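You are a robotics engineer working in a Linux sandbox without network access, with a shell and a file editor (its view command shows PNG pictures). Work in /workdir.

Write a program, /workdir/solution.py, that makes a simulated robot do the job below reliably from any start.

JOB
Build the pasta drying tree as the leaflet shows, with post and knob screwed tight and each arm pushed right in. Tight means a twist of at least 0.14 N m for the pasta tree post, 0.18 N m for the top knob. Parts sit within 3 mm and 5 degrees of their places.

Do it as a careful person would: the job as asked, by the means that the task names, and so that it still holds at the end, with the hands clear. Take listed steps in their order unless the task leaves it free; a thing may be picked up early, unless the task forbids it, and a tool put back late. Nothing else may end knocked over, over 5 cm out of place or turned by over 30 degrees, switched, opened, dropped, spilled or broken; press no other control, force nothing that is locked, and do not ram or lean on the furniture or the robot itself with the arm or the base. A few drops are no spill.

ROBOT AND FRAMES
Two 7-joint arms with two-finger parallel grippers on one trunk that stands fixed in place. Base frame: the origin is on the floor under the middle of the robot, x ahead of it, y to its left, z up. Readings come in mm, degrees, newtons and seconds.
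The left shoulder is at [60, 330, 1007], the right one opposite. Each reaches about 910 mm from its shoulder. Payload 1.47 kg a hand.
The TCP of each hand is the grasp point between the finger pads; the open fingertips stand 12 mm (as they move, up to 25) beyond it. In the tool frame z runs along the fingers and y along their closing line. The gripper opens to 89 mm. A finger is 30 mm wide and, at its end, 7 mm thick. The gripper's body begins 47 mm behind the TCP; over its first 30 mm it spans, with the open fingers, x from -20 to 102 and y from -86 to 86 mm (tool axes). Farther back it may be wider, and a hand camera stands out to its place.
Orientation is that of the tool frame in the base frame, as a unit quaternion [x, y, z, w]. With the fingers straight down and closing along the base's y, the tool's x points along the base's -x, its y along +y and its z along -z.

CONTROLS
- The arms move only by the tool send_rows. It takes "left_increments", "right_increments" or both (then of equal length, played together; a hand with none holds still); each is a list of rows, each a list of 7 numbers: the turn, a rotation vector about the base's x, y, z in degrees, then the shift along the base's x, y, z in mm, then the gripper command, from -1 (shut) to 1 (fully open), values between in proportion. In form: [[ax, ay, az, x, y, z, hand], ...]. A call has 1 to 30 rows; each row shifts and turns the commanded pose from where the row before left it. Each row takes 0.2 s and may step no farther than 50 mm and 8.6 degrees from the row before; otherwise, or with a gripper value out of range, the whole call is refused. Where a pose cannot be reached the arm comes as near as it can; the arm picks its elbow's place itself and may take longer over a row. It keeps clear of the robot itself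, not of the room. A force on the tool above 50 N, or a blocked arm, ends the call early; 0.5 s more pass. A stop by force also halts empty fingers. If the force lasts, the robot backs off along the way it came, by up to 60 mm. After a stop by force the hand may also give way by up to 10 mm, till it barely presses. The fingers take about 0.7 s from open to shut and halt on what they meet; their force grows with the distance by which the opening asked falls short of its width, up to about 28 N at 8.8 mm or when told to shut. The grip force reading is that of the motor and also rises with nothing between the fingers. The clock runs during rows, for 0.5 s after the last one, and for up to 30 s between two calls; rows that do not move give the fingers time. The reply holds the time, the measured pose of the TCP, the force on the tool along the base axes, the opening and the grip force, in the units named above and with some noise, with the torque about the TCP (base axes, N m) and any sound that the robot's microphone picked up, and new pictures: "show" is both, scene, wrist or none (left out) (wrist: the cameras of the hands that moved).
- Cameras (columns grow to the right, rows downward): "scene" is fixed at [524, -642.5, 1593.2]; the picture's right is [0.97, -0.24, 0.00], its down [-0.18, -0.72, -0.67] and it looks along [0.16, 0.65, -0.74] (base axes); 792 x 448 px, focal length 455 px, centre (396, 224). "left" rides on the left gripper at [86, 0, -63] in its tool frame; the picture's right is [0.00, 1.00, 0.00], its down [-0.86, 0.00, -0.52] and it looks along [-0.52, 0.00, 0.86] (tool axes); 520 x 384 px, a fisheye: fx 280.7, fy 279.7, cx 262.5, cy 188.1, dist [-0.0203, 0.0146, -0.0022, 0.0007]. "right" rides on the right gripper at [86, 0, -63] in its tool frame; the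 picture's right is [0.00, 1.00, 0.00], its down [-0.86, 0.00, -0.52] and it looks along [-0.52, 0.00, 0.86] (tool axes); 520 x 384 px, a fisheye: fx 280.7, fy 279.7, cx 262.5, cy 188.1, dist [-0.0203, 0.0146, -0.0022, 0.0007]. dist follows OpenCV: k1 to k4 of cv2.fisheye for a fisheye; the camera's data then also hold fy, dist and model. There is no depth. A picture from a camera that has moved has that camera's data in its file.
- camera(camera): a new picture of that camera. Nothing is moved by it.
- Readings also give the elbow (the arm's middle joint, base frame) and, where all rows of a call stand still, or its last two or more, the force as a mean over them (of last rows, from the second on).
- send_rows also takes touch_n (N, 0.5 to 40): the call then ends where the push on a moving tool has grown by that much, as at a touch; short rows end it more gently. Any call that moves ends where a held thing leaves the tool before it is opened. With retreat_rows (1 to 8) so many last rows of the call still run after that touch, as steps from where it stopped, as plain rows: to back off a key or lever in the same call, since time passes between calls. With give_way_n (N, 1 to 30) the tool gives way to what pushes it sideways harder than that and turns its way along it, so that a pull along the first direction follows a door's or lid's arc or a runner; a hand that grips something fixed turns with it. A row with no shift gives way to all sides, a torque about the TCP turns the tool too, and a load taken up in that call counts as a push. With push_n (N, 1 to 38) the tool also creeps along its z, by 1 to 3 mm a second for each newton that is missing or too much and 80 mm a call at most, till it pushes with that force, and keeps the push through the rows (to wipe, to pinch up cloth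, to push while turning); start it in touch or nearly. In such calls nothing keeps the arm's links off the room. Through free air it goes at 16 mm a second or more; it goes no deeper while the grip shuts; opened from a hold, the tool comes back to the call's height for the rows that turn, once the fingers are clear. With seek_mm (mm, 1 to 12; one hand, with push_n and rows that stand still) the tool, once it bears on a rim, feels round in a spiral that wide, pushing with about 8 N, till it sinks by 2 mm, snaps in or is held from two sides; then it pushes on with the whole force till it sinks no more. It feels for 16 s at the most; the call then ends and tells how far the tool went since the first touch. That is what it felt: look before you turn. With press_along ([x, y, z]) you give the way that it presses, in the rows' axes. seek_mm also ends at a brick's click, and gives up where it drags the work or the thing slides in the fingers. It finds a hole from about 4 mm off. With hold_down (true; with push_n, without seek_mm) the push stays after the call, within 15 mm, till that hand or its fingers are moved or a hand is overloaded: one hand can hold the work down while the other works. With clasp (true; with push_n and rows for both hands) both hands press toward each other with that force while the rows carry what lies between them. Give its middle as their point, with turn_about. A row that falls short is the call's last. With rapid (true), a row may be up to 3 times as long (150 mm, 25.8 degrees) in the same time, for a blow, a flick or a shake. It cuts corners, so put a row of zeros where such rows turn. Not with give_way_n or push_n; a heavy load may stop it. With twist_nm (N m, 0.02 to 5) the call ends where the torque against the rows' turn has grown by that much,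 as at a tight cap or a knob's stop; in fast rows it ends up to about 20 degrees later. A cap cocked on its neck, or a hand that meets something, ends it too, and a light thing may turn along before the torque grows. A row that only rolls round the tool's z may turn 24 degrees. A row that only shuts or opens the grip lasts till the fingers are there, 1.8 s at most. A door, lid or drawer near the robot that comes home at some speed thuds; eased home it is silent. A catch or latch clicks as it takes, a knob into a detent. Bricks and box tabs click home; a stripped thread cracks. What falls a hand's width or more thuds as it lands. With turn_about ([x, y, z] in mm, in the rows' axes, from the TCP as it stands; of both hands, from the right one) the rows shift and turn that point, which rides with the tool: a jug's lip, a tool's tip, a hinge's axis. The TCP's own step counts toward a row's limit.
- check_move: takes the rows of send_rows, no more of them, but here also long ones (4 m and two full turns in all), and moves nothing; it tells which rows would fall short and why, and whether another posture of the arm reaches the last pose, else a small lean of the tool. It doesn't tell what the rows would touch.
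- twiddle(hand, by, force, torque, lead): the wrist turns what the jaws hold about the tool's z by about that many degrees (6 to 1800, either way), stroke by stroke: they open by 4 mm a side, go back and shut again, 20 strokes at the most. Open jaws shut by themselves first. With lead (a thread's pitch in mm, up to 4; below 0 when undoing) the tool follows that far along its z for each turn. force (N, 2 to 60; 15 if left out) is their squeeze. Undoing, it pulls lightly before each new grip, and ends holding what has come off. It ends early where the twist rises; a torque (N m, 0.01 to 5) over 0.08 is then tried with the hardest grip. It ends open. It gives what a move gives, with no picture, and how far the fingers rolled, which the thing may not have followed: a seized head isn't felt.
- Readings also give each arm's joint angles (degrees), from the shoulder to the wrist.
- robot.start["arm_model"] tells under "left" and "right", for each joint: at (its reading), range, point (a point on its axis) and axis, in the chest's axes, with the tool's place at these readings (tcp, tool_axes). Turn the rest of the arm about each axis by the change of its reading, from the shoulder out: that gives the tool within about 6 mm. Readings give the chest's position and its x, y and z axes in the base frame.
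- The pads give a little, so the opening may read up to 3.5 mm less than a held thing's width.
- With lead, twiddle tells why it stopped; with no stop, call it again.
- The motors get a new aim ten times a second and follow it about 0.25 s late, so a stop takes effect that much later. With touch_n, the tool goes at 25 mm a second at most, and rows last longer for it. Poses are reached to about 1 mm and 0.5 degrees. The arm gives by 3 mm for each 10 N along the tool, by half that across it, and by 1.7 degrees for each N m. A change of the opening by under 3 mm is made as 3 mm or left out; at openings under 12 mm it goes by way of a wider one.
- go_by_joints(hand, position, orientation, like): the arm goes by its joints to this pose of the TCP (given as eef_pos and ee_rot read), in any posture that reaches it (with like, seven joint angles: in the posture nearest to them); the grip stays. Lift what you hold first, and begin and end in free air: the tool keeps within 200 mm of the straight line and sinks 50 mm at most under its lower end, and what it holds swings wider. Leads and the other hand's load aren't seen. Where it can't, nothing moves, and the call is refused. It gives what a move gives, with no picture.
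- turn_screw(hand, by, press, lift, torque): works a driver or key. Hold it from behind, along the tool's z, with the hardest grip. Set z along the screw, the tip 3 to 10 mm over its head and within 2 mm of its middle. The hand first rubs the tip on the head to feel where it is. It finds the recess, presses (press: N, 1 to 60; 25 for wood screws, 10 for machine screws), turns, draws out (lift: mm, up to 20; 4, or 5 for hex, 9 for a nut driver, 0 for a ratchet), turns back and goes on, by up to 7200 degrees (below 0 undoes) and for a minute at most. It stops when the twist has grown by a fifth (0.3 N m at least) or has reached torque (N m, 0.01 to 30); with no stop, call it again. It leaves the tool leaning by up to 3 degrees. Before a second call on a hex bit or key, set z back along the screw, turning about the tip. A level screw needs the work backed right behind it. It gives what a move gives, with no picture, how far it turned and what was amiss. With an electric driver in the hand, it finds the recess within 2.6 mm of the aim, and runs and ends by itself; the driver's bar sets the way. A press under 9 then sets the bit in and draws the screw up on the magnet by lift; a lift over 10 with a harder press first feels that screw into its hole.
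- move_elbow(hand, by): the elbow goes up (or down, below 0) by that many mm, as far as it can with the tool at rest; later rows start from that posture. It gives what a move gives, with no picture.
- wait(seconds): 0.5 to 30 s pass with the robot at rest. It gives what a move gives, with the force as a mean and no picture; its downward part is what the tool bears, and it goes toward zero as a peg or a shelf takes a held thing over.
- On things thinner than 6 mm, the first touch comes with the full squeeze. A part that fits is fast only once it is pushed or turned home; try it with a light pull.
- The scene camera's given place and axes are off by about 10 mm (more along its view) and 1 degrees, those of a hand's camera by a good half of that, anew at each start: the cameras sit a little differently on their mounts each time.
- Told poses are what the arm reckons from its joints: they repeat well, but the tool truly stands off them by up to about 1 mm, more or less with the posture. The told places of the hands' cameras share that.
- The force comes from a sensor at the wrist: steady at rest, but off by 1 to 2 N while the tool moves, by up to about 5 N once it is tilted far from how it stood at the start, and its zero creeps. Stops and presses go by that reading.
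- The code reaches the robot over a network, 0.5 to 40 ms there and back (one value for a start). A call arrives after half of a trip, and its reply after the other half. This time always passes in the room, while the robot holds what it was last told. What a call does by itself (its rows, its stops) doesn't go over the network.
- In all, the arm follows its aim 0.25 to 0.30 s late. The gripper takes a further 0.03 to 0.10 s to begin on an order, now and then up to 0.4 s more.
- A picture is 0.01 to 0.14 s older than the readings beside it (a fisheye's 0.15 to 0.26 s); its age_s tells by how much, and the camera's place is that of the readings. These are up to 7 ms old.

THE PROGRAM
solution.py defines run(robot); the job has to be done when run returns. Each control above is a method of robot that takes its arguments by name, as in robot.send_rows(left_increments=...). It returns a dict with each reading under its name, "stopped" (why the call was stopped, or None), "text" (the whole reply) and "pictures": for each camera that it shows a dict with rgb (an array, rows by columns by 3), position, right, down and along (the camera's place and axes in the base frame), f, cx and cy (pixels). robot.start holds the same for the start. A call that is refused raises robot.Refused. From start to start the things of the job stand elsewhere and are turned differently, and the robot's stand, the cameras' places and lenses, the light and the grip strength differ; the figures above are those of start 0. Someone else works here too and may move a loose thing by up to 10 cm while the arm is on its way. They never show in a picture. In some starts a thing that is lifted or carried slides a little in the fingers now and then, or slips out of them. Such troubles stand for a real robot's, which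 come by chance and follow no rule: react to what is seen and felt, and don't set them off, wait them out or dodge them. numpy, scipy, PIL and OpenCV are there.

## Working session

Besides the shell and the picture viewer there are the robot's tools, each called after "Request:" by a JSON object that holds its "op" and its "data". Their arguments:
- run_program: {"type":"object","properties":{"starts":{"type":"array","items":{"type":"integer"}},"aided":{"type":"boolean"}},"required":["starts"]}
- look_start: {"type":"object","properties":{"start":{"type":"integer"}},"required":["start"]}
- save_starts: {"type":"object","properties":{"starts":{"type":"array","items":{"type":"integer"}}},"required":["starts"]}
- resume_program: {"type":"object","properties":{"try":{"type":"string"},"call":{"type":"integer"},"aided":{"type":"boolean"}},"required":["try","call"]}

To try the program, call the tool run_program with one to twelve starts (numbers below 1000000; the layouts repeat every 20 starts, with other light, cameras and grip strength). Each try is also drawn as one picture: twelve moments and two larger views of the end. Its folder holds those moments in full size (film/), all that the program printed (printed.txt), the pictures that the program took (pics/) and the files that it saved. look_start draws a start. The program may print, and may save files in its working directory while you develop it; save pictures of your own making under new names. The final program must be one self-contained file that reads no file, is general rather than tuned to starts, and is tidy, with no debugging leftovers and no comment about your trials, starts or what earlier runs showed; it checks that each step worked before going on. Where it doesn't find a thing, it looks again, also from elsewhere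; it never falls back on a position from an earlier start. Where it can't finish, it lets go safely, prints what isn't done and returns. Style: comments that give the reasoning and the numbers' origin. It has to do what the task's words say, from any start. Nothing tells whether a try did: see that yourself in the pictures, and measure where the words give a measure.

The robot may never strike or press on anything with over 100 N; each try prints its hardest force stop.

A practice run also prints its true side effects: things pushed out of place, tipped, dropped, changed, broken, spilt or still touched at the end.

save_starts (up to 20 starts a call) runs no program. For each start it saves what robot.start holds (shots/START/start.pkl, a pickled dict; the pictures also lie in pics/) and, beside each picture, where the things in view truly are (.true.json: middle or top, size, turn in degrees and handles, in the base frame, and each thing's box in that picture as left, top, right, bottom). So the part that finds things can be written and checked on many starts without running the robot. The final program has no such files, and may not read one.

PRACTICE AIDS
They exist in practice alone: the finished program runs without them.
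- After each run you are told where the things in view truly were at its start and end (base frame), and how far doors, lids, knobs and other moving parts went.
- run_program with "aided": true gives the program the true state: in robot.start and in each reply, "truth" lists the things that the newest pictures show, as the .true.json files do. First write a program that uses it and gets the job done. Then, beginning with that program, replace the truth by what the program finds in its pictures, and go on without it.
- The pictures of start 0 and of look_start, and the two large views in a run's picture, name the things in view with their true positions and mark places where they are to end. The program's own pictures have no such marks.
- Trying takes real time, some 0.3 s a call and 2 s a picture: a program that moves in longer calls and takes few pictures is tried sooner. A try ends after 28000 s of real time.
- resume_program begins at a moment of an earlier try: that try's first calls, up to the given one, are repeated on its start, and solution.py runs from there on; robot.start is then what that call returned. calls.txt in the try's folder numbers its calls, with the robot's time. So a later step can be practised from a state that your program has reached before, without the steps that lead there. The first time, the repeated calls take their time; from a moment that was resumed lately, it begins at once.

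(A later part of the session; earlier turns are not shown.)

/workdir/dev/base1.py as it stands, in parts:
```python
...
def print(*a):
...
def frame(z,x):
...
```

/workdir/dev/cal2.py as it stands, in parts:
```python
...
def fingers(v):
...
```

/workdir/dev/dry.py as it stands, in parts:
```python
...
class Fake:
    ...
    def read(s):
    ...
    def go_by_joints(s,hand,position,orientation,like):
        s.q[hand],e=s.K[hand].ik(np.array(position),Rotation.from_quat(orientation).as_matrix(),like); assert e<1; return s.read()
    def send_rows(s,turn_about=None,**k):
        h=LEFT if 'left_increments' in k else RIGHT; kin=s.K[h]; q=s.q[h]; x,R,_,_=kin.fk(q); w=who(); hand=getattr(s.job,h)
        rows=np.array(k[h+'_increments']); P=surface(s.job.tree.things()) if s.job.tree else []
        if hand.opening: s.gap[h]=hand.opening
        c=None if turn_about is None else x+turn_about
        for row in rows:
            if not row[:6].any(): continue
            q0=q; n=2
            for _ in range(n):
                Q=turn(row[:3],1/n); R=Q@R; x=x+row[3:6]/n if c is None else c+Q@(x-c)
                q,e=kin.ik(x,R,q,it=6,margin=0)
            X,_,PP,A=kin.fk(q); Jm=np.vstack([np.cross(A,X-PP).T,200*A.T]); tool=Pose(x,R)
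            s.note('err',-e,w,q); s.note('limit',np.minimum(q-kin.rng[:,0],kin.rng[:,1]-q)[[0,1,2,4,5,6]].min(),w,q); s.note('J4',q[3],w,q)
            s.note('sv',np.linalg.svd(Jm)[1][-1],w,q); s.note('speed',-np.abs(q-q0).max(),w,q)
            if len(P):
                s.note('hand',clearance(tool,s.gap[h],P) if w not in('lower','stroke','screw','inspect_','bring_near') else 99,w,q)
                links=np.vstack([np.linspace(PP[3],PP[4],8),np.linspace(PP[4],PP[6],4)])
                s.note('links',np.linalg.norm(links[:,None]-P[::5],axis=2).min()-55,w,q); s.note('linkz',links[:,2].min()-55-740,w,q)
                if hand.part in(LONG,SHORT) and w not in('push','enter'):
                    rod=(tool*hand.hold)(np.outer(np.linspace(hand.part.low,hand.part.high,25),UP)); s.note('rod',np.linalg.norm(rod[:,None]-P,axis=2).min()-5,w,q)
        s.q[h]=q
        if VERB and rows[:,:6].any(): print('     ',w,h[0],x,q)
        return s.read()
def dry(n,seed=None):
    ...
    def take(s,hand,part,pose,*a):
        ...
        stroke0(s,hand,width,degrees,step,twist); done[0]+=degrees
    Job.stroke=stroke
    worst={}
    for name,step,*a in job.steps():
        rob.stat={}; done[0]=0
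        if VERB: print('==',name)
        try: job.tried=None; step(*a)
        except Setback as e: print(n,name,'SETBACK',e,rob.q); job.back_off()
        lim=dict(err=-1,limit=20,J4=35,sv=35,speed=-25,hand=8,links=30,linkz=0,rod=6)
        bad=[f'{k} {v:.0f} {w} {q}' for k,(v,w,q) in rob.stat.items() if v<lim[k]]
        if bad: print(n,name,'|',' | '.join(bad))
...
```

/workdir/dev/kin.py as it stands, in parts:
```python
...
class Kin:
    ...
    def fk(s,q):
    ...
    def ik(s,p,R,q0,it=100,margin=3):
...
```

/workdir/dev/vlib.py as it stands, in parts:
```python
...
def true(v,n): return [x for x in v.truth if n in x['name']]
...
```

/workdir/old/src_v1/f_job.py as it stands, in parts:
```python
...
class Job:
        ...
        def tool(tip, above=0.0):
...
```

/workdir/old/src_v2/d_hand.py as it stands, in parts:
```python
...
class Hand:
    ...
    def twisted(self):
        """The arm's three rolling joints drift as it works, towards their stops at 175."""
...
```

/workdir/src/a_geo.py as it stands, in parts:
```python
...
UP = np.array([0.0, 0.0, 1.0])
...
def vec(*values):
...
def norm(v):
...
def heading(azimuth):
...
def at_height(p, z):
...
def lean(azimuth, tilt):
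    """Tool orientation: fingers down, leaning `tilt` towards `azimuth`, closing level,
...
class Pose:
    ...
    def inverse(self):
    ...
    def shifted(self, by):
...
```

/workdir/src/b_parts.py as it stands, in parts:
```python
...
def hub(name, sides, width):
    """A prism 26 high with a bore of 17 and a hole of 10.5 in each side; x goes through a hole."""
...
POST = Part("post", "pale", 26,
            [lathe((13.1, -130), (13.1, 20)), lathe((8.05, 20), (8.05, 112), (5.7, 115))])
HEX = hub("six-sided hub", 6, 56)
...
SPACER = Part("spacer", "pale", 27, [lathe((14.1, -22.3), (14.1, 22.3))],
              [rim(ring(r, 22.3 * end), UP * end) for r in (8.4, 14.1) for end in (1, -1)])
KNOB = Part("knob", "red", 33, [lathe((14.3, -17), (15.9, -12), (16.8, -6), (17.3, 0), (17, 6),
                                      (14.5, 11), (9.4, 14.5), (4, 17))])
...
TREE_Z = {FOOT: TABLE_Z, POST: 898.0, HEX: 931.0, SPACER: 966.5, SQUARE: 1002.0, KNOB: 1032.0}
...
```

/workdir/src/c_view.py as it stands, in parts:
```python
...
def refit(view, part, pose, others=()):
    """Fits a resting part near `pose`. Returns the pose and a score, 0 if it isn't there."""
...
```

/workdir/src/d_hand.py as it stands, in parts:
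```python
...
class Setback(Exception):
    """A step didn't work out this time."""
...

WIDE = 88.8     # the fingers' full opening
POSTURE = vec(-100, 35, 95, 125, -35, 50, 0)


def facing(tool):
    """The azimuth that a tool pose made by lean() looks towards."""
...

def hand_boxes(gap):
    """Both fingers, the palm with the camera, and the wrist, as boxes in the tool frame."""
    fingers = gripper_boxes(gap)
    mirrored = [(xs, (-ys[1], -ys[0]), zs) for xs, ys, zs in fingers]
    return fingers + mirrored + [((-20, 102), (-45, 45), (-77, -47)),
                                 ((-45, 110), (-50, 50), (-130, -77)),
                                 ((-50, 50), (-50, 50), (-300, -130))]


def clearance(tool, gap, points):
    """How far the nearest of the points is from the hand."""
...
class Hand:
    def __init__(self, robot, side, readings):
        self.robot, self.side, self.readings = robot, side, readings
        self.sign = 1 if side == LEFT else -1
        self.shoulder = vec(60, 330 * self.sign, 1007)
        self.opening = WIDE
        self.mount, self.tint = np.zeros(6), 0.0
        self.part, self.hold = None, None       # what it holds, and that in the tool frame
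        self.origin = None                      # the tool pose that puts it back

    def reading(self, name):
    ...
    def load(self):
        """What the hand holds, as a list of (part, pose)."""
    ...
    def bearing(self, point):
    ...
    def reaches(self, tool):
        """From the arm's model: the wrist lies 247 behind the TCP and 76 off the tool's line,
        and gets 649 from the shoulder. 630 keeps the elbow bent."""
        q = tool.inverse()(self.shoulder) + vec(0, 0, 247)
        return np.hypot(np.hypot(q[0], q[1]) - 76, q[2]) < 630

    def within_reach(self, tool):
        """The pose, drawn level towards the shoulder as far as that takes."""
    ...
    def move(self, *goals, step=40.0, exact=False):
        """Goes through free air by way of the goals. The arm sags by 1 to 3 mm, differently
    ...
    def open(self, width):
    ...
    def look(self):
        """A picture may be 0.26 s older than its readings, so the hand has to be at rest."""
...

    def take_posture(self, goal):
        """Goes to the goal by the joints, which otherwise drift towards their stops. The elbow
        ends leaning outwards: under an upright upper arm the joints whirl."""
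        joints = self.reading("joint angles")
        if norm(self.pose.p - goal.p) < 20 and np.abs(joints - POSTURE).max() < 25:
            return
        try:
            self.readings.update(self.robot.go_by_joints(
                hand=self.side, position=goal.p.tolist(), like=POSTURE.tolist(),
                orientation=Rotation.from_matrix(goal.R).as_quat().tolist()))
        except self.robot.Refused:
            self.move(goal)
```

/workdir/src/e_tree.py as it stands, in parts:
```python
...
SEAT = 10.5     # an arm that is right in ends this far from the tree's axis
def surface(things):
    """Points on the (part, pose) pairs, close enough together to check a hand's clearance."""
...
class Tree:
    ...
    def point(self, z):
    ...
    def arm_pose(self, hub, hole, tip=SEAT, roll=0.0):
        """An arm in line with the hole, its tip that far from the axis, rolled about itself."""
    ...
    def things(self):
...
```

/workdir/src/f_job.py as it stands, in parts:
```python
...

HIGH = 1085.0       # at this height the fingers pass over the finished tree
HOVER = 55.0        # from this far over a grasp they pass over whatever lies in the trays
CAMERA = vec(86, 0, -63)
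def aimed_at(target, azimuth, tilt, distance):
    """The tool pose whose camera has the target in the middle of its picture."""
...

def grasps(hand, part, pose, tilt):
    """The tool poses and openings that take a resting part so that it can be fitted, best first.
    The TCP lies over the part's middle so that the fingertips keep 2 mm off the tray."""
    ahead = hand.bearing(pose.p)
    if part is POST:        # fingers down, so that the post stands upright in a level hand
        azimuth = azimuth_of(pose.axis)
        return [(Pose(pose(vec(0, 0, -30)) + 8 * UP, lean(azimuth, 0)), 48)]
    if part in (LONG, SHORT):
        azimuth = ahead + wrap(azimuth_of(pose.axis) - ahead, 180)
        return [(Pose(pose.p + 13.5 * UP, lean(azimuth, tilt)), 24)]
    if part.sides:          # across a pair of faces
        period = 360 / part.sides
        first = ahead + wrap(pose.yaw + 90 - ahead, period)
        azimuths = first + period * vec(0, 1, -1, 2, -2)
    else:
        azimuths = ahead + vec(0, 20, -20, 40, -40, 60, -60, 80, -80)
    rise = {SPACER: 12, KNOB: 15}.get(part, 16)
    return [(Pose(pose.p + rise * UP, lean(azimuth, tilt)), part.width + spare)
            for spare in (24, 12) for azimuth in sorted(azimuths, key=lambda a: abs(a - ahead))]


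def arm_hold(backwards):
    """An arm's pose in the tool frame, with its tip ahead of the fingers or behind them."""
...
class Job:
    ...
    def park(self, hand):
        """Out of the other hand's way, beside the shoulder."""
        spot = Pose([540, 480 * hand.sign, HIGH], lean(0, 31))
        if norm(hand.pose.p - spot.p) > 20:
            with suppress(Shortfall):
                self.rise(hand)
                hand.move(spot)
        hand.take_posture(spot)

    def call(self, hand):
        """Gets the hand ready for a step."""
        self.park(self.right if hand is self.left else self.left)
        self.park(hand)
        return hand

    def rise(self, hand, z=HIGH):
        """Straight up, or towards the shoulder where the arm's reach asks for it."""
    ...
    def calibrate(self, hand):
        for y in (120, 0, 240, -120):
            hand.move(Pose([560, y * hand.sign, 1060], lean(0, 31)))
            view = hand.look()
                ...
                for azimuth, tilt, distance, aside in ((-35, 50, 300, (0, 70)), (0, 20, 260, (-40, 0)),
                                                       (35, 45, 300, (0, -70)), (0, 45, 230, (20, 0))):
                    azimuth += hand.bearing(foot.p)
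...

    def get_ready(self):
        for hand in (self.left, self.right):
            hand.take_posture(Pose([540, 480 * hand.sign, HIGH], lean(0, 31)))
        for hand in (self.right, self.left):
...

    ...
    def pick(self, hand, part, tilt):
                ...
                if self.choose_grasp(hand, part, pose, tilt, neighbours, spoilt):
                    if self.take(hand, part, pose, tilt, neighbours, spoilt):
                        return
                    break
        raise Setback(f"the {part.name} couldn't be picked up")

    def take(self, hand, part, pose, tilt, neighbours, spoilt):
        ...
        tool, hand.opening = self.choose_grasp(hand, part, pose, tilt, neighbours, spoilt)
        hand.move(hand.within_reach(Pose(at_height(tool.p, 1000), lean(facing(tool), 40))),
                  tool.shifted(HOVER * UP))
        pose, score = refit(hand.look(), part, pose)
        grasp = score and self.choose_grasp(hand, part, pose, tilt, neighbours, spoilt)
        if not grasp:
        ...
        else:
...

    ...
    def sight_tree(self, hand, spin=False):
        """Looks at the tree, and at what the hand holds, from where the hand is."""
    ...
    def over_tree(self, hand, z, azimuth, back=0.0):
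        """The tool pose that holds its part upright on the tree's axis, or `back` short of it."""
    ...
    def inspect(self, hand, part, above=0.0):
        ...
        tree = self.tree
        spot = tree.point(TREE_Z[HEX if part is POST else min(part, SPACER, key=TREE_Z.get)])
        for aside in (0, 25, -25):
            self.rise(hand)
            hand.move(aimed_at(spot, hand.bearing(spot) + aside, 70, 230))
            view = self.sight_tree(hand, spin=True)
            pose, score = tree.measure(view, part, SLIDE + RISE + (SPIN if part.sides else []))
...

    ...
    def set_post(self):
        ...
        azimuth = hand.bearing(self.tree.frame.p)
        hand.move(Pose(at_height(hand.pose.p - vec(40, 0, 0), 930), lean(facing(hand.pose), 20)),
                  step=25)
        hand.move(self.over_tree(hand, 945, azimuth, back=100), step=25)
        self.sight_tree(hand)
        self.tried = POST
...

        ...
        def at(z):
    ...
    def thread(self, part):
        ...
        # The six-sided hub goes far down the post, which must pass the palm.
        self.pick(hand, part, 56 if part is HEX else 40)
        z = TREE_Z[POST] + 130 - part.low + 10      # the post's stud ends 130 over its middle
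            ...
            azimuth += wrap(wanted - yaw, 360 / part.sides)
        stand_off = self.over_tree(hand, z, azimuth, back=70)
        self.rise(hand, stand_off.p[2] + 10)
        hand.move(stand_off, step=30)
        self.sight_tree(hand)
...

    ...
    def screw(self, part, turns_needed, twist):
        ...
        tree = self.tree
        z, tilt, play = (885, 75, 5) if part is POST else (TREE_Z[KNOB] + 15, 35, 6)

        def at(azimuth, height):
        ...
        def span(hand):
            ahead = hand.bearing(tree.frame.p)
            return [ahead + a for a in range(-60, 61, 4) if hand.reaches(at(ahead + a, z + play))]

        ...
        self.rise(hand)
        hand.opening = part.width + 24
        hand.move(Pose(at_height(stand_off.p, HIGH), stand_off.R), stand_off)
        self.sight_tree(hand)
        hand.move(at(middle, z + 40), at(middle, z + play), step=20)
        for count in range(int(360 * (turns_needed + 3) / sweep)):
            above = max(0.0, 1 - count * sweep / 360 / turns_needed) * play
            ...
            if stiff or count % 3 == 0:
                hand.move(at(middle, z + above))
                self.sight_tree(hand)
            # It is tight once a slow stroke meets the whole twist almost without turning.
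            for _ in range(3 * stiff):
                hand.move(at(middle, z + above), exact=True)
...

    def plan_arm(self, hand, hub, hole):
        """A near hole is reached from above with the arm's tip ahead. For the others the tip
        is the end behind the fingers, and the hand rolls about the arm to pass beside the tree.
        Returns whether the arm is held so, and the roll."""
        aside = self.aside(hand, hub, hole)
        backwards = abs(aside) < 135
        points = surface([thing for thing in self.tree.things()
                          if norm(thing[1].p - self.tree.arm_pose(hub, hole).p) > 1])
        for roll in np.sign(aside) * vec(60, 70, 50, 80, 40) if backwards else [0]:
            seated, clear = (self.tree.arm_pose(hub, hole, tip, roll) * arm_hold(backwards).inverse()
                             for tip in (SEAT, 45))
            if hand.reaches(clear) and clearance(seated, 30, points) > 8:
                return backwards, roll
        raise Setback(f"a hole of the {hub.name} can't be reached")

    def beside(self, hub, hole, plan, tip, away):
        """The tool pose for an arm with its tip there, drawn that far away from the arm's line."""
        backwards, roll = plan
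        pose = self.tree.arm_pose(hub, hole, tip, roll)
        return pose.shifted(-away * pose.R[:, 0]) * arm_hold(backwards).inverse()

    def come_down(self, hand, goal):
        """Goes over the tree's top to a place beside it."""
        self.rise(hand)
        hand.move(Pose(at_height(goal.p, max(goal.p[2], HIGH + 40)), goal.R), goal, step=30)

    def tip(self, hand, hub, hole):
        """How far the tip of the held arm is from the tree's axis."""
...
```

```bash
cd /workdir && cp -r src old/src_v3 && python - <<'E'
import re
def sub(f,a,b,n=1):
    s=open(f).read(); assert s.count(a)>=1,(f,a); assert n==0 or s.count(a)==n,(a,s.count(a)); open(f,'w').write(s.replace(a,b))
D,J='src/d_hand.py','src/f_job.py'
sub(D,"POSTURE = vec(-100, 35, 95, 125, -35, 50, 0)\n","")
s=open(D).read(); i=s.index("    def take_posture"); 
s=s[:i]+'''    def take_posture(self, goal):
        """Goes to the goal by the joints, elbow up and nothing twisted. Rows let the joints drift
        towards their stops, most of all where the tool swings through the forearm's line."""
        joints = self.reading("joint angles")
        if norm(self.pose.p - goal.p) < 20 and np.abs(joints[::2]).max() < 25:
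            return
        try:
            self.readings.update(self.robot.go_by_joints(
                hand=self.side, position=goal.p.tolist(),
                orientation=Rotation.from_matrix(goal.R).as_quat().tolist(),
                like=[0, 0, 0, 120, 0, -60 if is_level(goal) else 50, 0]))
        except self.robot.Refused:
            self.move(goal)


'''
s=s.replace('''def hand_boxes(gap):''','''def is_level(tool):
    """Whether the fingers point within 25 degrees of level, with the camera on top."""
    return tool.R[2, 0] > 0.9


def hand_boxes(gap):''')
s=s.replace('''        self.opening = WIDE
''','''        # Its places of rest beside the tree: looking down, and level for the work on the post.
        self.rest = Pose([540, 420 * self.sign, HIGH], lean(0, 31))
        self.level_rest = Pose([740, 400 * self.sign, 1000], lean(0, 80))
        self.opening = WIDE
''')
s=s.replace("WIDE = 88.8     # the fingers' full opening\n","WIDE = 88.8     # the fingers' full opening\nHIGH = 1085.0   # at this height the fingers pass over the finished tree\n")
open(D,'w').write(s)
sub(J,"HIGH = 1085.0       # at this height the fingers pass over the finished tree\n","")
sub(J,'''        spot = Pose([540, 480 * hand.sign, HIGH], lean(0, 31))
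        if norm(hand.pose.p - spot.p) > 20:
            with suppress(Shortfall):
                self.rise(hand)
                hand.move(spot)
        hand.take_posture(spot)
''','''        if norm(hand.pose.p - hand.rest.p) > 20:
            with suppress(Shortfall):
                if is_level(hand.pose):
                    hand.move(hand.level_rest)
                else:
                    self.rise(hand)
                    hand.move(hand.rest)
        hand.take_posture(hand.rest)
''')
sub(J,"hand.take_posture(Pose([540, 480 * hand.sign, HIGH], lean(0, 31)))","hand.take_posture(hand.rest)")
sub(J,"(35, 45, 300, (0, -70)), (0, 45, 230, (20, 0))):","(35, 45, 300, (0, -70)), (15, 28, 230, (-50, 0))):")
sub(J,'''def grasps(hand, part, pose, tilt):''','''def way_down(hand, tool):
    """From over the trays to just above a grasp. The hand leans forward only at the end: higher
    up that would put the tool in line with the forearm under an upright upper arm, where the
    joints whirl."""
    steep = lean(facing(tool), 22)
    return [hand.within_reach(Pose(at_height(tool.p, z), steep))
            for z in (1000, tool.p[2] + HOVER + 15)] + [tool.shifted(HOVER * UP)]


def grasps(hand, part, pose, tilt):''')
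sub(J,'''        hand.move(hand.within_reach(Pose(at_height(tool.p, 1000), lean(facing(tool), 40))),
                  tool.shifted(HOVER * UP))
        pose, score = refit(hand.look(), part, pose)
''','''        hand.move(*way_down(hand, tool))
        pose, score = refit(hand.look(), part, pose)
''')
sub(J,'''                    if self.take(hand, part, pose, tilt, neighbours, spoilt):
                        return
''','''                    taken = self.take(hand, part, pose, tilt, neighbours, spoilt)
                    hand.move(*way_down(hand, hand.pose.shifted(-HOVER * UP))[::-1], step=25)
                    if taken:
                        return
''')
sub(J,'''        self.rise(hand)
        hand.move(hand.within_reach(Pose(at_height(origin.p, 1000), origin.R)), step=30)
        hand.move(origin.shifted(HOVER * UP), exact=True)
''','''        self.park(hand)
        hand.move(*way_down(hand, origin), step=30, exact=True)
''')
sub(J,'''        spot = tree.point(TREE_Z[HEX if part is POST else min(part, SPACER, key=TREE_Z.get)])
        for aside in (0, 25, -25):
            self.rise(hand)
            hand.move(aimed_at(spot, hand.bearing(spot) + aside, 70, 230))
''','''        if is_level(hand.pose):
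            self.park(hand)
        for aside in (0, 25, -25):
            azimuth = hand.bearing(tree.frame.p) + aside
            self.rise(hand)
            hand.move(aimed_at(tree.point(max(TREE_Z[part], 970)) - 110 * heading(azimuth),
                               azimuth, 40, 200))
''')
sub(J,'''        hand.move(Pose(at_height(hand.pose.p - vec(40, 0, 0), 930), lean(facing(hand.pose), 20)),
                  step=25)
        hand.move(self.over_tree(hand, 945, azimuth, back=100), step=25)
''','''        hand.take_posture(hand.level_rest)
        hand.move(self.over_tree(hand, 945, azimuth, back=70), step=25)
''')
sub(J,'''        stand_off = self.over_tree(hand, z, azimuth, back=70)
        self.rise(hand, stand_off.p[2] + 10)
''','''        stand_off = Pose(self.over_tree(hand, z + 10, azimuth, back=70).p, lean(azimuth, 35))
        self.rise(hand, stand_off.p[2] + 10)
''')
sub(J,"self.pick(hand, part, 56 if part is HEX else 40)","self.pick(hand, part, {HEX: 56, SPACER: 40}.get(part, 35))")
sub(J,'''        z, tilt, play = (885, 75, 5) if part is POST else (TREE_Z[KNOB] + 15, 35, 6)
''','''        z, tilt, play, half = (885, 75, 5, 36) if part is POST else (TREE_Z[KNOB] + 15, 35, 6, 60)
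''')
sub(J,"for a in range(-60, 61, 4) if","for a in range(-half, half + 1, 4) if")
sub(J,'''        self.rise(hand)
        hand.opening = part.width + 24
        hand.move(Pose(at_height(stand_off.p, HIGH), stand_off.R), stand_off)
''','''        hand.opening = part.width + 24
        if part is POST:
            hand.take_posture(hand.level_rest)
        hand.move(stand_off)
''')
sub(J,'''        backwards = abs(aside) < 135
''','''        backwards = abs(aside) < 75
''')
sub(J,"for roll in np.sign(aside) * vec(60, 70, 50, 80, 40) if backwards else [0]:","rolls = vec(60, 70, 50, 80, 40) if backwards else vec(0, 15, 30, 45, 60, 70)\n        for roll in np.sign(aside) * rolls:")
E
sed -i 's/self.rise(hand)\n//' dev/dry.py; python dev/dry.py 0 2 6 8 | cut -c1-260
```

```text
0 finding the foot | sv 17 calibrate [ 31.  24. -21. 120. -56. -15.  55.] | speed -26 calibrate [  2.   2.  14. 125.  34.  16. -40.]
0 the post on the foot | limit 7 set_post [ 16.  54.   6. 124.  -2. -88.  -5.] | sv 14 rise [ 15.  19.  -2. 120. -58.  -7.  53.]
0 the six-sided hub on the post | sv 20 lower [ 41.  20. -14. 109. -43.  -6.  46.]
0 long arm 3 | sv 22 pick [-17.  27.  15. 118.  56.  -4. -64.] | speed -34 pick [-17.  27.  15. 118.  56.  -4. -64.]
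0 long arm 4 SETBACK the left hand fell short of its aim {'left': array([ 60.,  63., -29.,  16., -20., 113.,  96.]), 'right': array([  2., -21., -13., 130.,   2.,  40., -13.])}
0 long arm 4 | err -485 park [ -4.  99. -15.  -3. -11. 171.   4.] | limit 7 park [ -4.  99. -15.  -3. -11. 171.   4.] | J4 -3 rise [ 55.  71. -29.  -3. -20. 124.  91.] | sv 8 come_down [ 55.  57.   2.  16. -48. 116.  93.] | links -49 park [ 25.  97. -34.  -3. 
0 long arm 5 SETBACK the left hand fell short of its aim {'left': array([ 61.,  63., -38.,  17., -11., 112.,  94.]), 'right': array([  2., -21., -13., 130.,   2.,  40., -13.])}
0 long arm 5 | err -36 come_down [ 60.  58. -22.  17. -27. 114.  94.] | J4 -3 rise [ 53.  71. -37.  -3. -11. 126.  90.] | sv 8 come_down [ 56.  57. -11.  17. -37. 114.  92.] | speed -31 put_back [-56.  42.  51. 118.  48. -18. -78.]
0 long arm 6 SETBACK the left hand fell short of its aim {'left': array([ 61.,  63., -37.,  17., -12., 112.,  94.]), 'right': array([  2., -21., -13., 130.,   2.,  40., -13.])}
0 long arm 6 | err -36 come_down [ 59.  58. -20.  17. -28. 114.  94.] | J4 -3 rise [ 54.  71. -36.  -3. -12. 126.  90.] | sv 8 come_down [ 56.  57.  -9.  17. -38. 115.  92.] | speed -34 put_back [-57.  43.  51. 112.  62. -13. -95.]
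0 short arm 2 | sv 17 come_down [ -9. -13.  40. 128. -56.  -3. -12.]
0 short arm 3 | sv 28 park [-20. -19.  48. 135. -47.  -1.   2.]
0 short arm 4 | sv 25 pick [  9.  21. -14. 133. -34. -13.  32.] | speed -29 pick [-17.  19.  14. 128. -34.   4.  28.]
2 finding the foot | sv 19 calibrate [ 31.  25. -16. 118. -52. -13.  51.] | speed -29 calibrate [ 26.  29.  -3. 111. -50.  -8.  46.]
2 the post on the foot | limit 9 set_post [ 19.  55.   7. 122.  -2. -86.  -6.] | sv 17 rise [ 18.  21.  -0. 118. -54.  -7.  48.]
2 the six-sided hub on the post | sv 20 lower [ 37.  16.  -8. 113. -27.  -5.  28.]
2 long arm 4 | sv 31 come_down [ 45.  44.  37.  43. -71. 113. 122.]
2 long arm 5 | sv 27 pick [-16.  28.  12. 118.  45.  -5. -49.] | speed -25 pick [-16.  28.  12. 118.  45.  -5. -49.]
2 long arm 6 | sv 34 pick [-26.  29.  17. 118.  34.  -4. -44.]
2 short arm 2 | sv 9 come_down [-13. -11.  39. 125. -92.  -5.  21.] | speed -29 come_down [-13. -11.  39. 125. -92.  -5.  21.]
2 short arm 3 | sv 19 park [ -7. -12.  36. 129. -76.   3.  20.]
2 short arm 4 | sv 28 pick [-10.  20.   2. 135. -21. -13.  13.]
6 finding the foot | sv 27 rise [ 15.  23.   0. 117. -30.  -6.  27.] | speed -29 calibrate [ 20.  27.  -6. 117. -29. -10.  28.]
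6 the post tight SETBACK the left hand fell short of its aim {'left': array([ 49.,  80.,  -2.,  36.,  90., -48., -68.]), 'right': array([-22., -20.,   9., 129.,  15.,  41., -22.])}
6 the post tight | err -25 screw [ 49.  80.  -4.  36.  92. -47. -68.] | sv 8 screw [ 49.  80.  -4.  36.  92. -47. -68.] | speed -32 screw [ 52.  78. -11.  40.  92. -40. -64.]
6 the tree in reach SETBACK the post isn't seen at its new place {'left': array([ -4., -20.,  -8., 129.,   5.,  40., -15.]), 'right': array([-17., -21.,  54., 128., -12.,  32.,  45.])}
6 the six-sided hub on the post | sv 19 rise [ 17.  12.  12. 117.   5.  -4.  -7.] | speed -26 pick [-20.  24.  29. 123.  48.   5. -74.]
6 short arm 2 | sv 17 come_down [ -3. -14.  25. 140. -38. -13. -36.]
6 short arm 3 | sv 34 park [-25. -16.  58. 139.  -1. -12. -54.]
8 finding the foot | sv 12 calibrate [  42.   15.  -26.  120. -111.   -4.  117.] | speed -35 calibrate [   7.   17.    8.  115. -146.   -4.  140.]
8 the post on the foot | err -10 set_post [ 15.  52.   7. 135.  -2. -95.  -6.] | limit 0 set_post [ 15.  52.   7. 135.  -2. -95.  -6.] | sv 14 rise [  19.   14.   -5.  114. -141.   -9.  137.]
8 the six-sided hub on the post | sv 21 rise [ 40.  19. -11. 109. -40.  -5.  42.]
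8 the square hub on the post | sv 32 take [ 26.  40. -13. 106. -54.   0.  70.]
8 long arm 3 | sv 26 pick [-18.  28.  15. 120.  44.  -6. -50.]
8 long arm 4 SETBACK the left hand fell short of its aim {'left': array([ 60.,  62., -31.,  17., -18., 112.,  96.]), 'right': array([ -3., -20.,  -9., 129.,   5.,  40., -15.])}
8 long arm 4 | err -35 come_down [ 58.  57. -10.  17. -38. 115.  96.] | J4 -3 rise [ 54.  72. -31.  -3. -18. 126.  90.] | sv 6 come_down [ 54.  56.   3.  17. -49. 116.  94.]
8 long arm 5 SETBACK the left hand fell short of its aim {'left': array([ 62.,  63., -43.,  19.,  -7., 111.,  94.]), 'right': array([ -3., -20.,  -9., 129.,   5.,  40., -15.])}
8 long arm 5 | err -36 come_down [ 60.  58. -27.  19. -23. 113.  93.] | J4 -3 rise [ 53.  71. -42.  -3.  -6. 126.  90.] | sv 5 come_down [ 56.  56. -13.  19. -34. 114.  92.] | speed -27 put_back [-54.  40.  47. 120.  40. -19. -67.]
8 long arm 6 SETBACK the left hand fell short of its aim {'left': array([ 61.,  63., -39.,  17., -10., 112.,  94.]), 'right': array([ -3., -20.,  -9., 129.,   5.,  40., -15.])}
8 long arm 6 | err -36 come_down [ 60.  58. -23.  17. -26. 114.  94.] | J4 -3 rise [ 53.  71. -38.  -3. -10. 126.  90.] | sv 8 come_down [ 56.  57. -12.  17. -35. 115.  92.] | speed -34 pick [-30.  30.  16. 113.  52.   2. -67.]
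8 short arm 2 | sv 25 come_down [-16. -15.  48. 131. -37.  -5. -28.]
8 short arm 3 | sv 28 pick [ 11.  20. -11. 135. -21. -13.  21.]
8 short arm 4 | sv 31 take [ -8.  20.   8. 136.   1. -13.  -5.]
```

```bash
cd /workdir && python - <<'E'
def sub(f,a,b,n=1):
    s=open(f).read(); assert s.count(a)>=1,(f,a); assert n==0 or s.count(a)==n,(a,s.count(a)); open(f,'w').write(s.replace(a,b))
D,J='src/d_hand.py','src/f_job.py'
sub(D,'''        """From the arm's model: the wrist lies 247 behind the TCP and 76 off the tool's line,
        and gets 649 from the shoulder. 630 keeps the elbow bent."""
        q = tool.inverse()(self.shoulder) + vec(0, 0, 247)
        return np.hypot(np.hypot(q[0], q[1]) - 76, q[2]) < 630
''','''        """From the arm's model: the wrist lies 247 behind the TCP and 76 off the tool's line
        (on the far side for a level hand), and gets 649 from the shoulder. 630 keeps the
        elbow bent."""
        q = tool.inverse()(self.shoulder) + vec(0, 0, 247)
        return np.hypot(np.hypot(q[0], q[1]) + (76 if is_level(tool) else -76), q[2]) < 630
''')
E
python - <<'E'
import json,numpy as np
for n in range(20):
    tr=json.load(open(f'/workdir/shots/{n}/pics/000_scene.true.json'))['things']
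    f=lambda k:[x for x in tr if k in x['name']]
    def d(k,s): 
        return [int(np.hypot(x['centre'][0]-60,x['centre'][1]-330*s)) for x in f(k)]
    print(n,np.int32(f('foot')[0]['centre'][:2]),'dL,dR',d('foot',1),d('foot',-1),'post',d('post',1),[int(x['yaw']) for x in f('post')],'hex',d('six',-1),'sq',d('square',-1),'sp',d('spacer',-1),'kn',d('knob',-1),'short',d('short',-1),[int(x['yaw']) for x in f('short')][:1],'long',d('long',1)[::5],[int(x['yaw']) for x in f('long')][:1])
E
python dev/dry.py 6 v | awk '/== the post tight/{p=1} p' | head -30
```

```text
0 [699  87] dL,dR [683] [763] post [613] [-91] hex [577] sq [672] sp [762] kn [743] short [584, 579, 576, 574] [1] long [648, 614] [-1]
1 [724  62] dL,dR [716] [771] post [680] [-92] hex [604] sq [702] sp [795] kn [784] short [624, 622, 623, 625] [0] long [698, 678] [-2]
2 [689  38] dL,dR [693] [728] post [639] [-86] hex [559] sq [656] sp [748] kn [733] short [574, 571, 570, 571] [0] long [636, 632] [4]
3 [691  39] dL,dR [694] [730] post [626] [-91] hex [551] sq [649] sp [743] kn [733] short [573, 572, 574, 577] [3] long [645, 624] [-1]
4 [705  92] dL,dR [687] [770] post [623] [-89] hex [569] sq [663] sp [755] kn [736] short [577, 572, 569, 569] [1] long [655, 624] [1]
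5 [648  33] dL,dR [658] [691] post [635] [-89] hex [548] sq [644] sp [737] kn [725] short [565, 562, 562, 564] [0] long [639, 630] [1]
6 [733 -90] dL,dR [793] [714] post [700] [-88] hex [595] sq [695] sp [789] kn [787] short [627, 630, 635, 641] [0] long [677, 690] [2]
7 [681 -13] dL,dR [709] [697] post [624] [-90] hex [537] sq [635] sp [730] kn [724] short [564, 564, 567, 573] [1] long [620, 617] [0]
8 [641 103] dL,dR [623] [724] post [623] [-86] hex [563] sq [659] sp [751] kn [735] short [575, 571, 570, 570] [3] long [645, 620] [3]
9 [716  64] dL,dR [707] [765] post [682] [-90] hex [593] sq [691] sp [784] kn [773] short [613, 611, 613, 615] [2] long [687, 677] [0]
10 [667  53] dL,dR [667] [717] post [627] [-91] hex [564] sq [658] sp [750] kn [730] short [571, 566, 563, 561] [-3] long [642, 624] [-1]
11 [666  52] dL,dR [666] [716] post [619] [-90] hex [561] sq [656] sp [748] kn [732] short [573, 569, 567, 567] [-1] long [635, 616] [0]
12 [711 -57] dL,dR [757] [705] post [697] [-89] hex [580] sq [679] sp [774] kn [773] short [614, 617, 622, 629] [1] long [675, 687] [1]
13 [719  98] dL,dR [698] [785] post [664] [-92] hex [629] sq [720] sp [809] kn [783] short [627, 618, 610, 605] [-5] long [700, 666] [-2]
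14 [679  59] dL,dR [675] [731] post [635] [-89] hex [559] sq [656] sp [748] kn [733] short [574, 571, 570, 571] [0] long [646, 631] [1]
15 [723  46] dL,dR [721] [762] post [617] [-92] hex [543] sq [641] sp [734] kn [723] short [563, 562, 563, 567] [2] long [634, 614] [-2]
16 [720  64] dL,dR [711] [768] post [631] [-92] hex [559] sq [656] sp [748] kn [733] short [574, 571, 570, 571] [0] long [649, 628] [-2]
17 [725 115] dL,dR [698] [800] post [610] [-89] hex [569] sq [665] sp [757] kn [740] short [581, 577, 575, 575] [2] long [635, 609] [0]
18 [702  62] dL,dR [695] [752] post [683] [-85] hex [607] sq [704] sp [797] kn [783] short [623, 620, 620, 621] [0] long [680, 677] [5]
19 [724 106] dL,dR [700] [794] post [670] [-90] hex [623] sq [717] sp [808] kn [789] short [630, 623, 619, 618] [-2] long [697, 670] [0]
== the post tight
      rise l [ 592.   -2. 1085.] [ 14.   3.  18. 112.  -2.  25.   1.]
      park l [ 540.  420. 1085.] [ -4. -20.  -7. 129.   6.  40. -15.]
      screw r [ 667. -114.  925.] [ 16.  35.   4. 128.   1. -57.  -3.]
      screw r [733. -90. 890.] [ 17.  48.   4. 110.   1. -52.  -3.]
      screw r [733. -90. 890.] [ -8.  62.  13.  76. -82. -49.  40.]
      stroke r [733. -90. 887.] [ -8.  63.  13.  76. -82. -49.  40.]
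      stroke r [733. -90. 887.] [ 14.  48.   8. 109.   1. -52.  -7.]
      stroke r [733. -90. 887.] [ 38.  62.   2.  75.  73. -57. -43.]
      stroke r [733. -90. 890.] [ 38.  62.   2.  75.  73. -57. -43.]
      screw r [733. -90. 890.] [ 16.  48.   5. 110.   1. -52.  -4.]
      screw r [733. -90. 890.] [ -9.  63.  15.  76. -83. -48.  40.]
      stroke r [733. -90. 887.] [ -9.  63.  15.  76. -83. -48.  39.]
      stroke r [733. -90. 887.] [ 12.  49.  10. 109.   2. -52.  -8.]
      stroke r [733. -90. 887.] [ 37.  62.   4.  75.  72. -58. -43.]
      stroke r [733. -90. 890.] [ 37.  62.   4.  75.  72. -58. -43.]
      screw r [733. -90. 889.] [-11.  63.  17.  76. -84. -47.  39.]
      stroke r [733. -90. 886.] [-11.  64.  17.  76. -84. -47.  39.]
      stroke r [733. -90. 887.] [ 11.  49.  12. 109.   2. -52. -10.]
      stroke r [733. -90. 887.] [ 35.  63.   6.  75.  70. -59. -44.]
      stroke r [733. -90. 890.] [ 35.  62.   6.  75.  70. -59. -44.]
      screw r [733. -90. 889.] [-13.  64.  20.  76. -86. -45.  39.]
      stroke r [733. -90. 886.] [-12.  64.  20.  76. -86. -45.  39.]
      stroke r [733. -90. 886.] [  9.  49.  15. 109.   2. -53. -12.]
      stroke r [733. -90. 886.] [ 33.  63.   9.  75.  69. -60. -45.]
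      stroke r [733. -90. 889.] [ 33.  62.   9.  75.  69. -60. -45.]
      screw r [733. -90. 889.] [ 11.  48.  12. 109.   2. -52. -10.]
      screw r [733. -90. 889.] [-15.  65.  24.  76. -89. -43.  39.]
      stroke r [733. -90. 886.] [-15.  65.  24.  76. -89. -43.  38.]
      stroke r [733. -90. 886.] [  7.  50.  18. 109.   3. -53. -15.]Traceback (most recent call last):
  File "/workdir/dev/dry.py", line 98, in <module>
    if n!='v': dry(int(n))
               ~~~^^^^^^^^
  File "/workdir/dev/dry.py", line 91, in dry
    try: job.tried=None; step(*a)
                         ~~~~^^^^
  File "<string>", line 1314, in add_arm
  File "<string>", line 888, in call
  File "<string>", line 881, in park
  File "<string>", line 895, in rise
  File "<string>", line 657, in move
  File "<string>", line 642, in send
  File "/workdir/dev/dry.py", line 49, in send_rows
    if VERB and rows[:,:6].any(): print('     ',w,h[0],x,q)
                                  ~~~~~^^^^^^^^^^^^^^^^^^^^
BrokenPipeError: [Errno 32] Broken pipe
```

```bash
cd /workdir && python - <<'E'
def sub(f,a,b,n=1):
    s=open(f).read(); assert s.count(a)>=1,(f,a); assert n==0 or s.count(a)==n,(a,s.count(a)); open(f,'w').write(s.replace(a,b))
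D,J='src/d_hand.py','src/f_job.py'
sub(J,"(15, 28, 230, (-50, 0))):","(0, 45, 230, (20, 0))):")
sub(J,'''        hand.move(self.over_tree(hand, 945, azimuth, back=70), step=25)
''','''        hand.move(Pose(self.over_tree(hand, 960, azimuth, back=60).p, lean(azimuth, 70)), step=25)
''')
sub(J,'''                hand.move(at(middle, z + above))
                self.sight_tree(hand)
''','''                hand.move(at(middle, z + above))
                hand.raise_elbow()
                self.sight_tree(hand)
''')
sub(D,'''    def take_posture(self, goal):''','''    def raise_elbow(self):
        """Stroke after stroke, the elbow creeps sideways and down."""
        if abs(self.reading("joint angles")[2]) > 20:
            self.readings.update(self.robot.move_elbow(hand=self.side, by=100))

    def take_posture(self, goal):''')
s=open(J).read(); i=s.index("    def plan_arm"); j=s.index("    def tip(self")
s=s[:i]+'''    def plan_arm(self, hand, hub, hole):
        """A near hole is reached from above, with the arm's tip ahead of the fingers. For the
        others the hand rolls about the arm to pass beside the tree, and for the far ones the tip
        is the end behind the fingers. Returns whether the arm is held so, and the roll."""
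        aside = self.aside(hand, hub, hole)
        points = surface([thing for thing in self.tree.things()
                          if norm(thing[1].p - self.tree.arm_pose(hub, hole).p) > 1])
        for roll in np.sign(aside) * vec(60, 70, 50, 80, 40) if abs(aside) < 135 else [0]:
            plan = abs(aside) < 75, roll
            if (hand.reaches(self.beside(hub, hole, plan, 50, 0))
                    and clearance(self.beside(hub, hole, plan, SEAT, 0), 30, points) > 8):
                return plan
        raise Setback(f"a hole of the {hub.name} can't be reached")

    def beside(self, hub, hole, plan, tip, away):
        """The tool pose for an arm with its tip there, drawn that far away from the arm's line."""
        backwards, roll = plan
        pose = self.tree.arm_pose(hub, hole, tip, roll)
        return pose.shifted(-away * pose.R[:, 0]) * arm_hold(backwards).inverse()

    def come_down(self, hand, goal):
        """Goes over the tree's top to a place beside it."""
        self.rise(hand)
        above = Pose(at_height(goal.p, max(goal.p[2], HIGH + 30)), goal.R)
        hand.move(hand.within_reach(above), goal, step=30)

'''+s[j:]
open(J,'w').write(s)
sub('dev/dry.py',"    def send_rows(s,","""    def move_elbow(s,hand,by):
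        x,R,_,_=s.K[hand].fk(s.q[hand]); q=s.q[hand].copy()
        for _ in range(30): q[2]*=.8; q,e=s.K[hand].ik(x,R,q)
        s.q[hand]=q; return s.read()
    def send_rows(s,""")
sub('dev/dry.py',"J4=35,sv=35,speed=-25","J4=35,sv=12,speed=-40")
E
(python dev/dry.py 0 1 2 3 4 5 6 7 8 9 > /tmp/d1 2>&1 & python dev/dry.py 10 11 12 13 14 15 16 17 18 19 > /tmp/d2 2>&1; wait); cat /tmp/d1 /tmp/d2 | cut -c1-230
```

```text
0 the post on the foot | limit 7 set_post [ 17.  54.   4. 124.  -1. -88.  -3.]
0 long arm 3 | err -64 come_down [  -8.   20.  -10.  105.   72.   85. -175.] | limit 0 come_down [  11.   12.  -32.  101.   75.   89. -175.]
0 long arm 4 | err -4 park [-175.   22.  165.  135.   13.   30.  -34.] | limit 0 park [-175.   23.  166.  136.   23.   27.  -49.]
1 the post on the foot | limit 12 set_post [ 19.  56.   4. 117.  -1. -83.  -3.]
1 long arm 3 | err -52 come_down [ -22.   23.   11.  101.   68.   78. -175.] | limit 0 come_down [  -6.   17.   -9.   94.   72.   88. -175.]
1 long arm 4 | err -67 come_down [ 23.  16.  45. 116. -85.  81. 175.] | limit 0 park [-175.   22.  166.  134.   13.   30.  -34.]
1 long arm 5 | limit 2 rise [  -1.   78.  104.  119. -138.  138.  173.]
1 short arm 2 | sv 10 come_down [-10.  -8.  36. 125. -73.  -4.   0.]
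2 the post on the foot | limit 9 set_post [ 20.  55.   5. 122.  -2. -86.  -4.]
2 long arm 3 | err -62 come_down [ -13.   19.   -2.  107.   72.   81. -175.] | limit 0 come_down [   2.   13.  -20.   99.   73.   89. -175.]
2 long arm 4 | err -4 park [-175.   23.  165.  135.   13.   30.  -34.] | limit 0 park [-175.   23.  166.  137.   22.   27.  -48.]
2 long arm 5 | limit 7 rise [-40. -45.  90. 122. -33.  42. 168.]
2 short arm 2 | sv 11 come_down [-10. -10.  37. 124. -99.  -4.  27.]
3 the post on the foot | limit 9 set_post [ 20.  55.   5. 121.  -2. -86.  -4.]
3 long arm 3 | err -62 come_down [ -11.   19.   -3.  107.   72.   81. -175.] | limit 0 come_down [   5.   10.  -23.  103.   74.   85. -175.]
3 long arm 4 | err -4 park [-175.   23.  165.  135.   13.   30.  -34.] | limit 0 park [-175.   23.  166.  137.   22.   27.  -48.]
3 long arm 5 | limit 11 rise [-40. -49.  89. 123. -27.  40. 164.]
3 short arm 2 | sv 10 come_down [-15. -11.  42. 124. -99.  -5.  28.]
4 the post on the foot | limit 8 set_post [ 17.  54.   4. 123.  -1. -87.  -3.]
4 long arm 3 | err -64 come_down [  -9.   20.   -9.  105.   72.   85. -175.] | limit 0 come_down [  10.   12.  -31.  101.   75.   89. -175.]
4 long arm 4 | err -4 park [-175.   22.  165.  135.   13.   30.  -34.] | limit 0 park [-175.   23.  166.  136.   23.   27.  -49.]
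4 long arm 5 | limit 19 rise [-38. -57.  85. 128. -16.  34. 156.]
5 finding the foot | sv 8 calibrate [ 62.  23. -45. 120. -76. -12.  88.]
5 the post on the foot | limit 4 set_post [ 21.  53.   6. 129.  -2. -91.  -5.]
5 long arm 3 | err -57 come_down [ -21.   20.    9.  106.   70.   78. -175.] | limit 0 come_down [  -5.   13.  -10.   98.   71.   87. -175.]
5 long arm 4 | err -4 park [-175.   22.  166.  135.   13.   30.  -34.] | limit 0 park [-175.   22.  166.  136.   23.   27.  -48.]
5 long arm 5 | limit 4 rise [-44. -42.  94. 120. -38.  44. 171.]
5 short arm 3 | limit 0 add_arm [ 128.  -59.  -85.  124.   52.  -21. -175.]
5 short arm 4 | limit 0 rise [  98.  -48.  -57.  141.   72.  -16. -175.]
6 the six-sided hub on the post | limit 8 take [ -22.   35.   25.  117.  134.   24. -167.]
6 long arm 3 | err -60 come_down [ 43.  22.  29. 106. -82.  83. 175.] | limit 0 come_down [ 33.  16.  41.  98. -80.  88. 175.] | hand 8 add_arm [ 56.  34.  -1.  93. -81.  65. 175.]
6 long arm 4 | err -39 come_down [ -46.   26.   46.  107.   61.   62. -175.] | limit 0 come_down [ -30.   14.   25.   99.   67.   76. -175.]
6 long arm 5 | err -4 park [-175.   22.  166.  135.   13.   30.  -33.] | limit 0 park [-175.   22.  167.  137.   22.   26.  -47.]
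6 short arm 3 | err -1 come_down [  83.  -43.  -55.  143.   72.   -2. -175.] | limit 0 come_down [  83.  -43.  -55.  143.   72.   -2. -175.]
6 short arm 4 | limit 8 rise [  81.  -43.  -53.  144.   64.   -1. -167.]
7 the post on the foot | limit 11 set_post [ 23.  56.   6. 118.  -2. -84.  -5.]
7 long arm 3 | err -60 come_down [ -16.   18.    5.  108.   71.   78. -175.] | limit 0 come_down [  -2.   11.  -12.  101.   72.   86. -175.]
7 long arm 4 | err -4 park [-175.   23.  166.  135.   13.   30.  -34.] | limit 0 park [-175.   23.  167.  137.   22.   27.  -48.]
7 long arm 5 | limit 9 rise [-43. -47.  93. 118. -30.  43. 166.]
8 the post on the foot | err -11 set_post [ 17.  52.   5. 135.  -2. -95.  -4.] | limit 0 set_post [ 17.  52.   5. 135.  -2. -95.  -4.]
8 long arm 3 | err -64 come_down [ -10.   20.   -8.  105.   72.   85. -175.] | limit 0 come_down [   9.   12.  -31.  101.   75.   89. -175.]
8 long arm 4 | err -4 park [-175.   23.  165.  135.   13.   30.  -34.] | limit 0 park [-175.   23.  166.  136.   23.   27.  -49.]
8 long arm 5 | limit 16 rise [-38. -55.  85. 128. -20.  35. 159.]
9 the post on the foot | limit 11 set_post [ 19.  56.   4. 119.  -1. -84.  -3.]
9 long arm 3 | err -56 come_down [ -19.   21.    7.  104.   69.   79. -175.] | limit 0 come_down [  -4.   15.  -13.   96.   72.   89. -175.]
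9 long arm 4 | err -68 come_down [ 22.  16.  47. 117. -84.  82. 175.] | limit 0 park [-175.   22.  165.  135.   13.   30.  -34.]
9 long arm 5 | limit 2 rise [  -0.   79.  104.  120. -139.  140.  173.]
9 short arm 2 | sv 10 come_down [-13. -11.  39. 127. -67.  -6.  -4.]
10 the post on the foot | err -1 rise [ 41.  22. -31. 113. -97. -16.  97.] | limit 5 set_post [ 20.  54.   5. 127.  -2. -90.  -4.] | sv 7 rise [ 41.  22. -31. 113. -97. -16.  97.]
10 long arm 3 | err -62 come_down [ -11.   19.   -4.  107.   72.   82. -175.] | limit 0 come_down [   6.   10.  -23.  103.   74.   85. -175.]
10 long arm 4 | err -4 park [-175.   23.  165.  135.   13.   30.  -34.] | limit 0 park [-175.   23.  166.  137.   22.   27.  -48.]
10 long arm 5 | limit 9 rise [-40. -48.  89. 123. -30.  40. 166.]
11 the post on the foot | limit 5 set_post [ 20.  54.   5. 127.  -2. -90.  -4.] | sv 8 rise [ 43.  22. -32. 112. -97. -17.  97.]
11 long arm 3 | err -63 come_down [  -9.   19.   -6.  107.   73.   82. -175.] | limit 0 come_down [   8.   10.  -26.  103.   74.   85. -175.]
11 long arm 4 | err -4 park [-175.   23.  165.  135.   13.   30.  -34.] | limit 0 park [-175.   23.  166.  137.   22.   27.  -48.]
11 long arm 5 | limit 12 rise [-40. -50.  89. 123. -26.  39. 163.]
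12 the post on the foot | limit 18 set_post [ 26.  59.   7. 108.  -2. -77.  -5.]
12 the post tight | speed -41 stroke [-28.  68.  47.  99. -64. -28.  -3.]
12 the six-sided hub on the post | limit 7 take [ -26.   34.   27.  120.  133.   24. -168.]
12 long arm 3 | err -59 come_down [ 46.  23.  27. 104. -81.  84. 175.] | limit 0 come_down [ 36.  17.  39.  97. -80.  89. 175.]
12 long arm 4 | err -42 come_down [ -43.   24.   43.  108.   63.   63. -175.] | limit 0 come_down [ -27.   13.   23.  100.   68.   75. -175.]
12 long arm 5 | err -4 park [-175.   22.  166.  135.   13.   30.  -33.] | limit 0 park [-175.   22.  167.  137.   22.   26.  -47.]
12 short arm 3 | limit 0 add_arm [ 114.  -54.  -83.  129.   54.  -12. -175.]
12 short arm 4 | limit 9 rise [  78.  -43.  -52.  144.   63.    0. -166.]
13 the post on the foot | limit 9 set_post [ 17.  55.   3. 121.  -1. -86.  -2.]
13 long arm 3 | err -57 come_down [ -24.   22.    8.  102.   67.   81. -175.] | limit 0 come_down [  -5.   16.  -15.   94.   71.   92. -175.]
13 long arm 4 | err -4 park [-175.   22.  165.  135.   13.   30.  -35.] | limit 0 park [-175.   22.  165.  136.   23.   27.  -49.]
13 long arm 5 | limit 5 rise [-38. -44.  86. 127. -37.  38. 170.]
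14 the post on the foot | limit 6 set_post [ 19.  54.   5. 125.  -2. -89.  -4.] | sv 10 rise [ 17.  19.  -3. 120. -68.  -8.  62.]
14 long arm 3 | err -63 come_down [  -9.   19.   -6.  107.   72.   82. -175.] | limit 0 come_down [   7.   10.  -25.  103.   74.   85. -175.]
14 long arm 4 | err -4 park [-175.   23.  165.  135.   13.   30.  -34.] | limit 0 park [-175.   23.  166.  137.   22.   27.  -48.]
14 long arm 5 | limit 7 rise [-40. -45.  90. 122. -33.  42. 168.]
15 the post on the foot | limit 13 set_post [ 20.  56.   4. 116.  -1. -82.  -3.]
15 long arm 3 | err -65 come_down [  -2.   19.  -14.  107.   74.   84. -175.] | limit 0 come_down [  15.   11.  -34.  103.   75.   86. -175.]
15 long arm 4 | err -4 park [-175.   23.  165.  135.   13.   30.  -34.] | limit 0 park [-175.   23.  166.  137.   22.   27.  -48.]
15 long arm 5 | limit 11 rise [-40. -50.  89. 123. -27.  40. 164.]
15 short arm 2 | sv 12 come_down [  1. -12.  26. 128. -74.  -3.   2.]
16 the post on the foot | limit 11 set_post [ 19.  56.   4. 118.  -1. -84.  -3.]
16 long arm 3 | err -64 come_down [  -3.   19.  -13.  107.   74.   84. -175.] | limit 0 come_down [  14.   11.  -32.  103.   75.   86. -175.]
16 long arm 4 | err -4 park [-175.   23.  166.  135.   13.   30.  -34.] | limit 0 park [-175.   23.  166.  137.   22.   27.  -48.]
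16 long arm 5 | limit 6 rise [-40. -45.  90. 122. -34.  42. 169.]
16 short arm 2 | sv 8 come_down [-21. -12.  47. 124. -99.  -7.  30.]
17 the post on the foot | limit 10 set_post [ 16.  55.   3. 121.  -1. -85.  -2.]
17 long arm 3 | err -62 come_down [ -15.   19.    0.  106.   71.   81. -175.] | limit 0 come_down [   2.   10.  -20.  103.   73.   85. -175.]
17 long arm 4 | err -4 park [-175.   23.  165.  135.   13.   30.  -34.] | limit 0 park [-175.   23.  166.  137.   23.   27.  -49.]
17 long arm 5 | limit 15 rise [-39. -53.  87. 125. -22.  37. 160.]
18 the post on the foot | limit 9 set_post [ 19.  55.   4. 121.  -1. -86.  -3.]
18 long arm 3 | err -60 come_down [ -17.   19.    4.  107.   70.   80. -175.] | limit 0 come_down [  -2.   13.  -15.   99.   72.   89. -175.]
18 long arm 4 | err -72 come_down [ 14.  18.  59. 118. -86.  87. 175.] | limit 0 park [-175.   23.  166.  137.   23.   27.  -48.]
18 long arm 5 | limit 2 rise [   1.   80.  105.  121. -140.  143.  173.]
18 short arm 4 | err -1 add_arm [-45.   5.  96. 106. -49.  53.  73.]
19 the post on the foot | limit 10 set_post [ 16.  55.   3. 120.  -1. -85.  -2.]
19 long arm 3 | err -60 come_down [ -15.   21.   -0.  104.   70.   82. -175.] | limit 0 come_down [   3.   13.  -22.   99.   74.   87. -175.]
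19 long arm 4 | err -5 come_down [-40. -35.  92. 123. -47.  45. 175.] | limit 0 park [-175.   22.  166.  136.   23.   27.  -49.]
19 long arm 5 | limit 5 rise [-40. -43.  89. 124. -37.  40. 170.]
```

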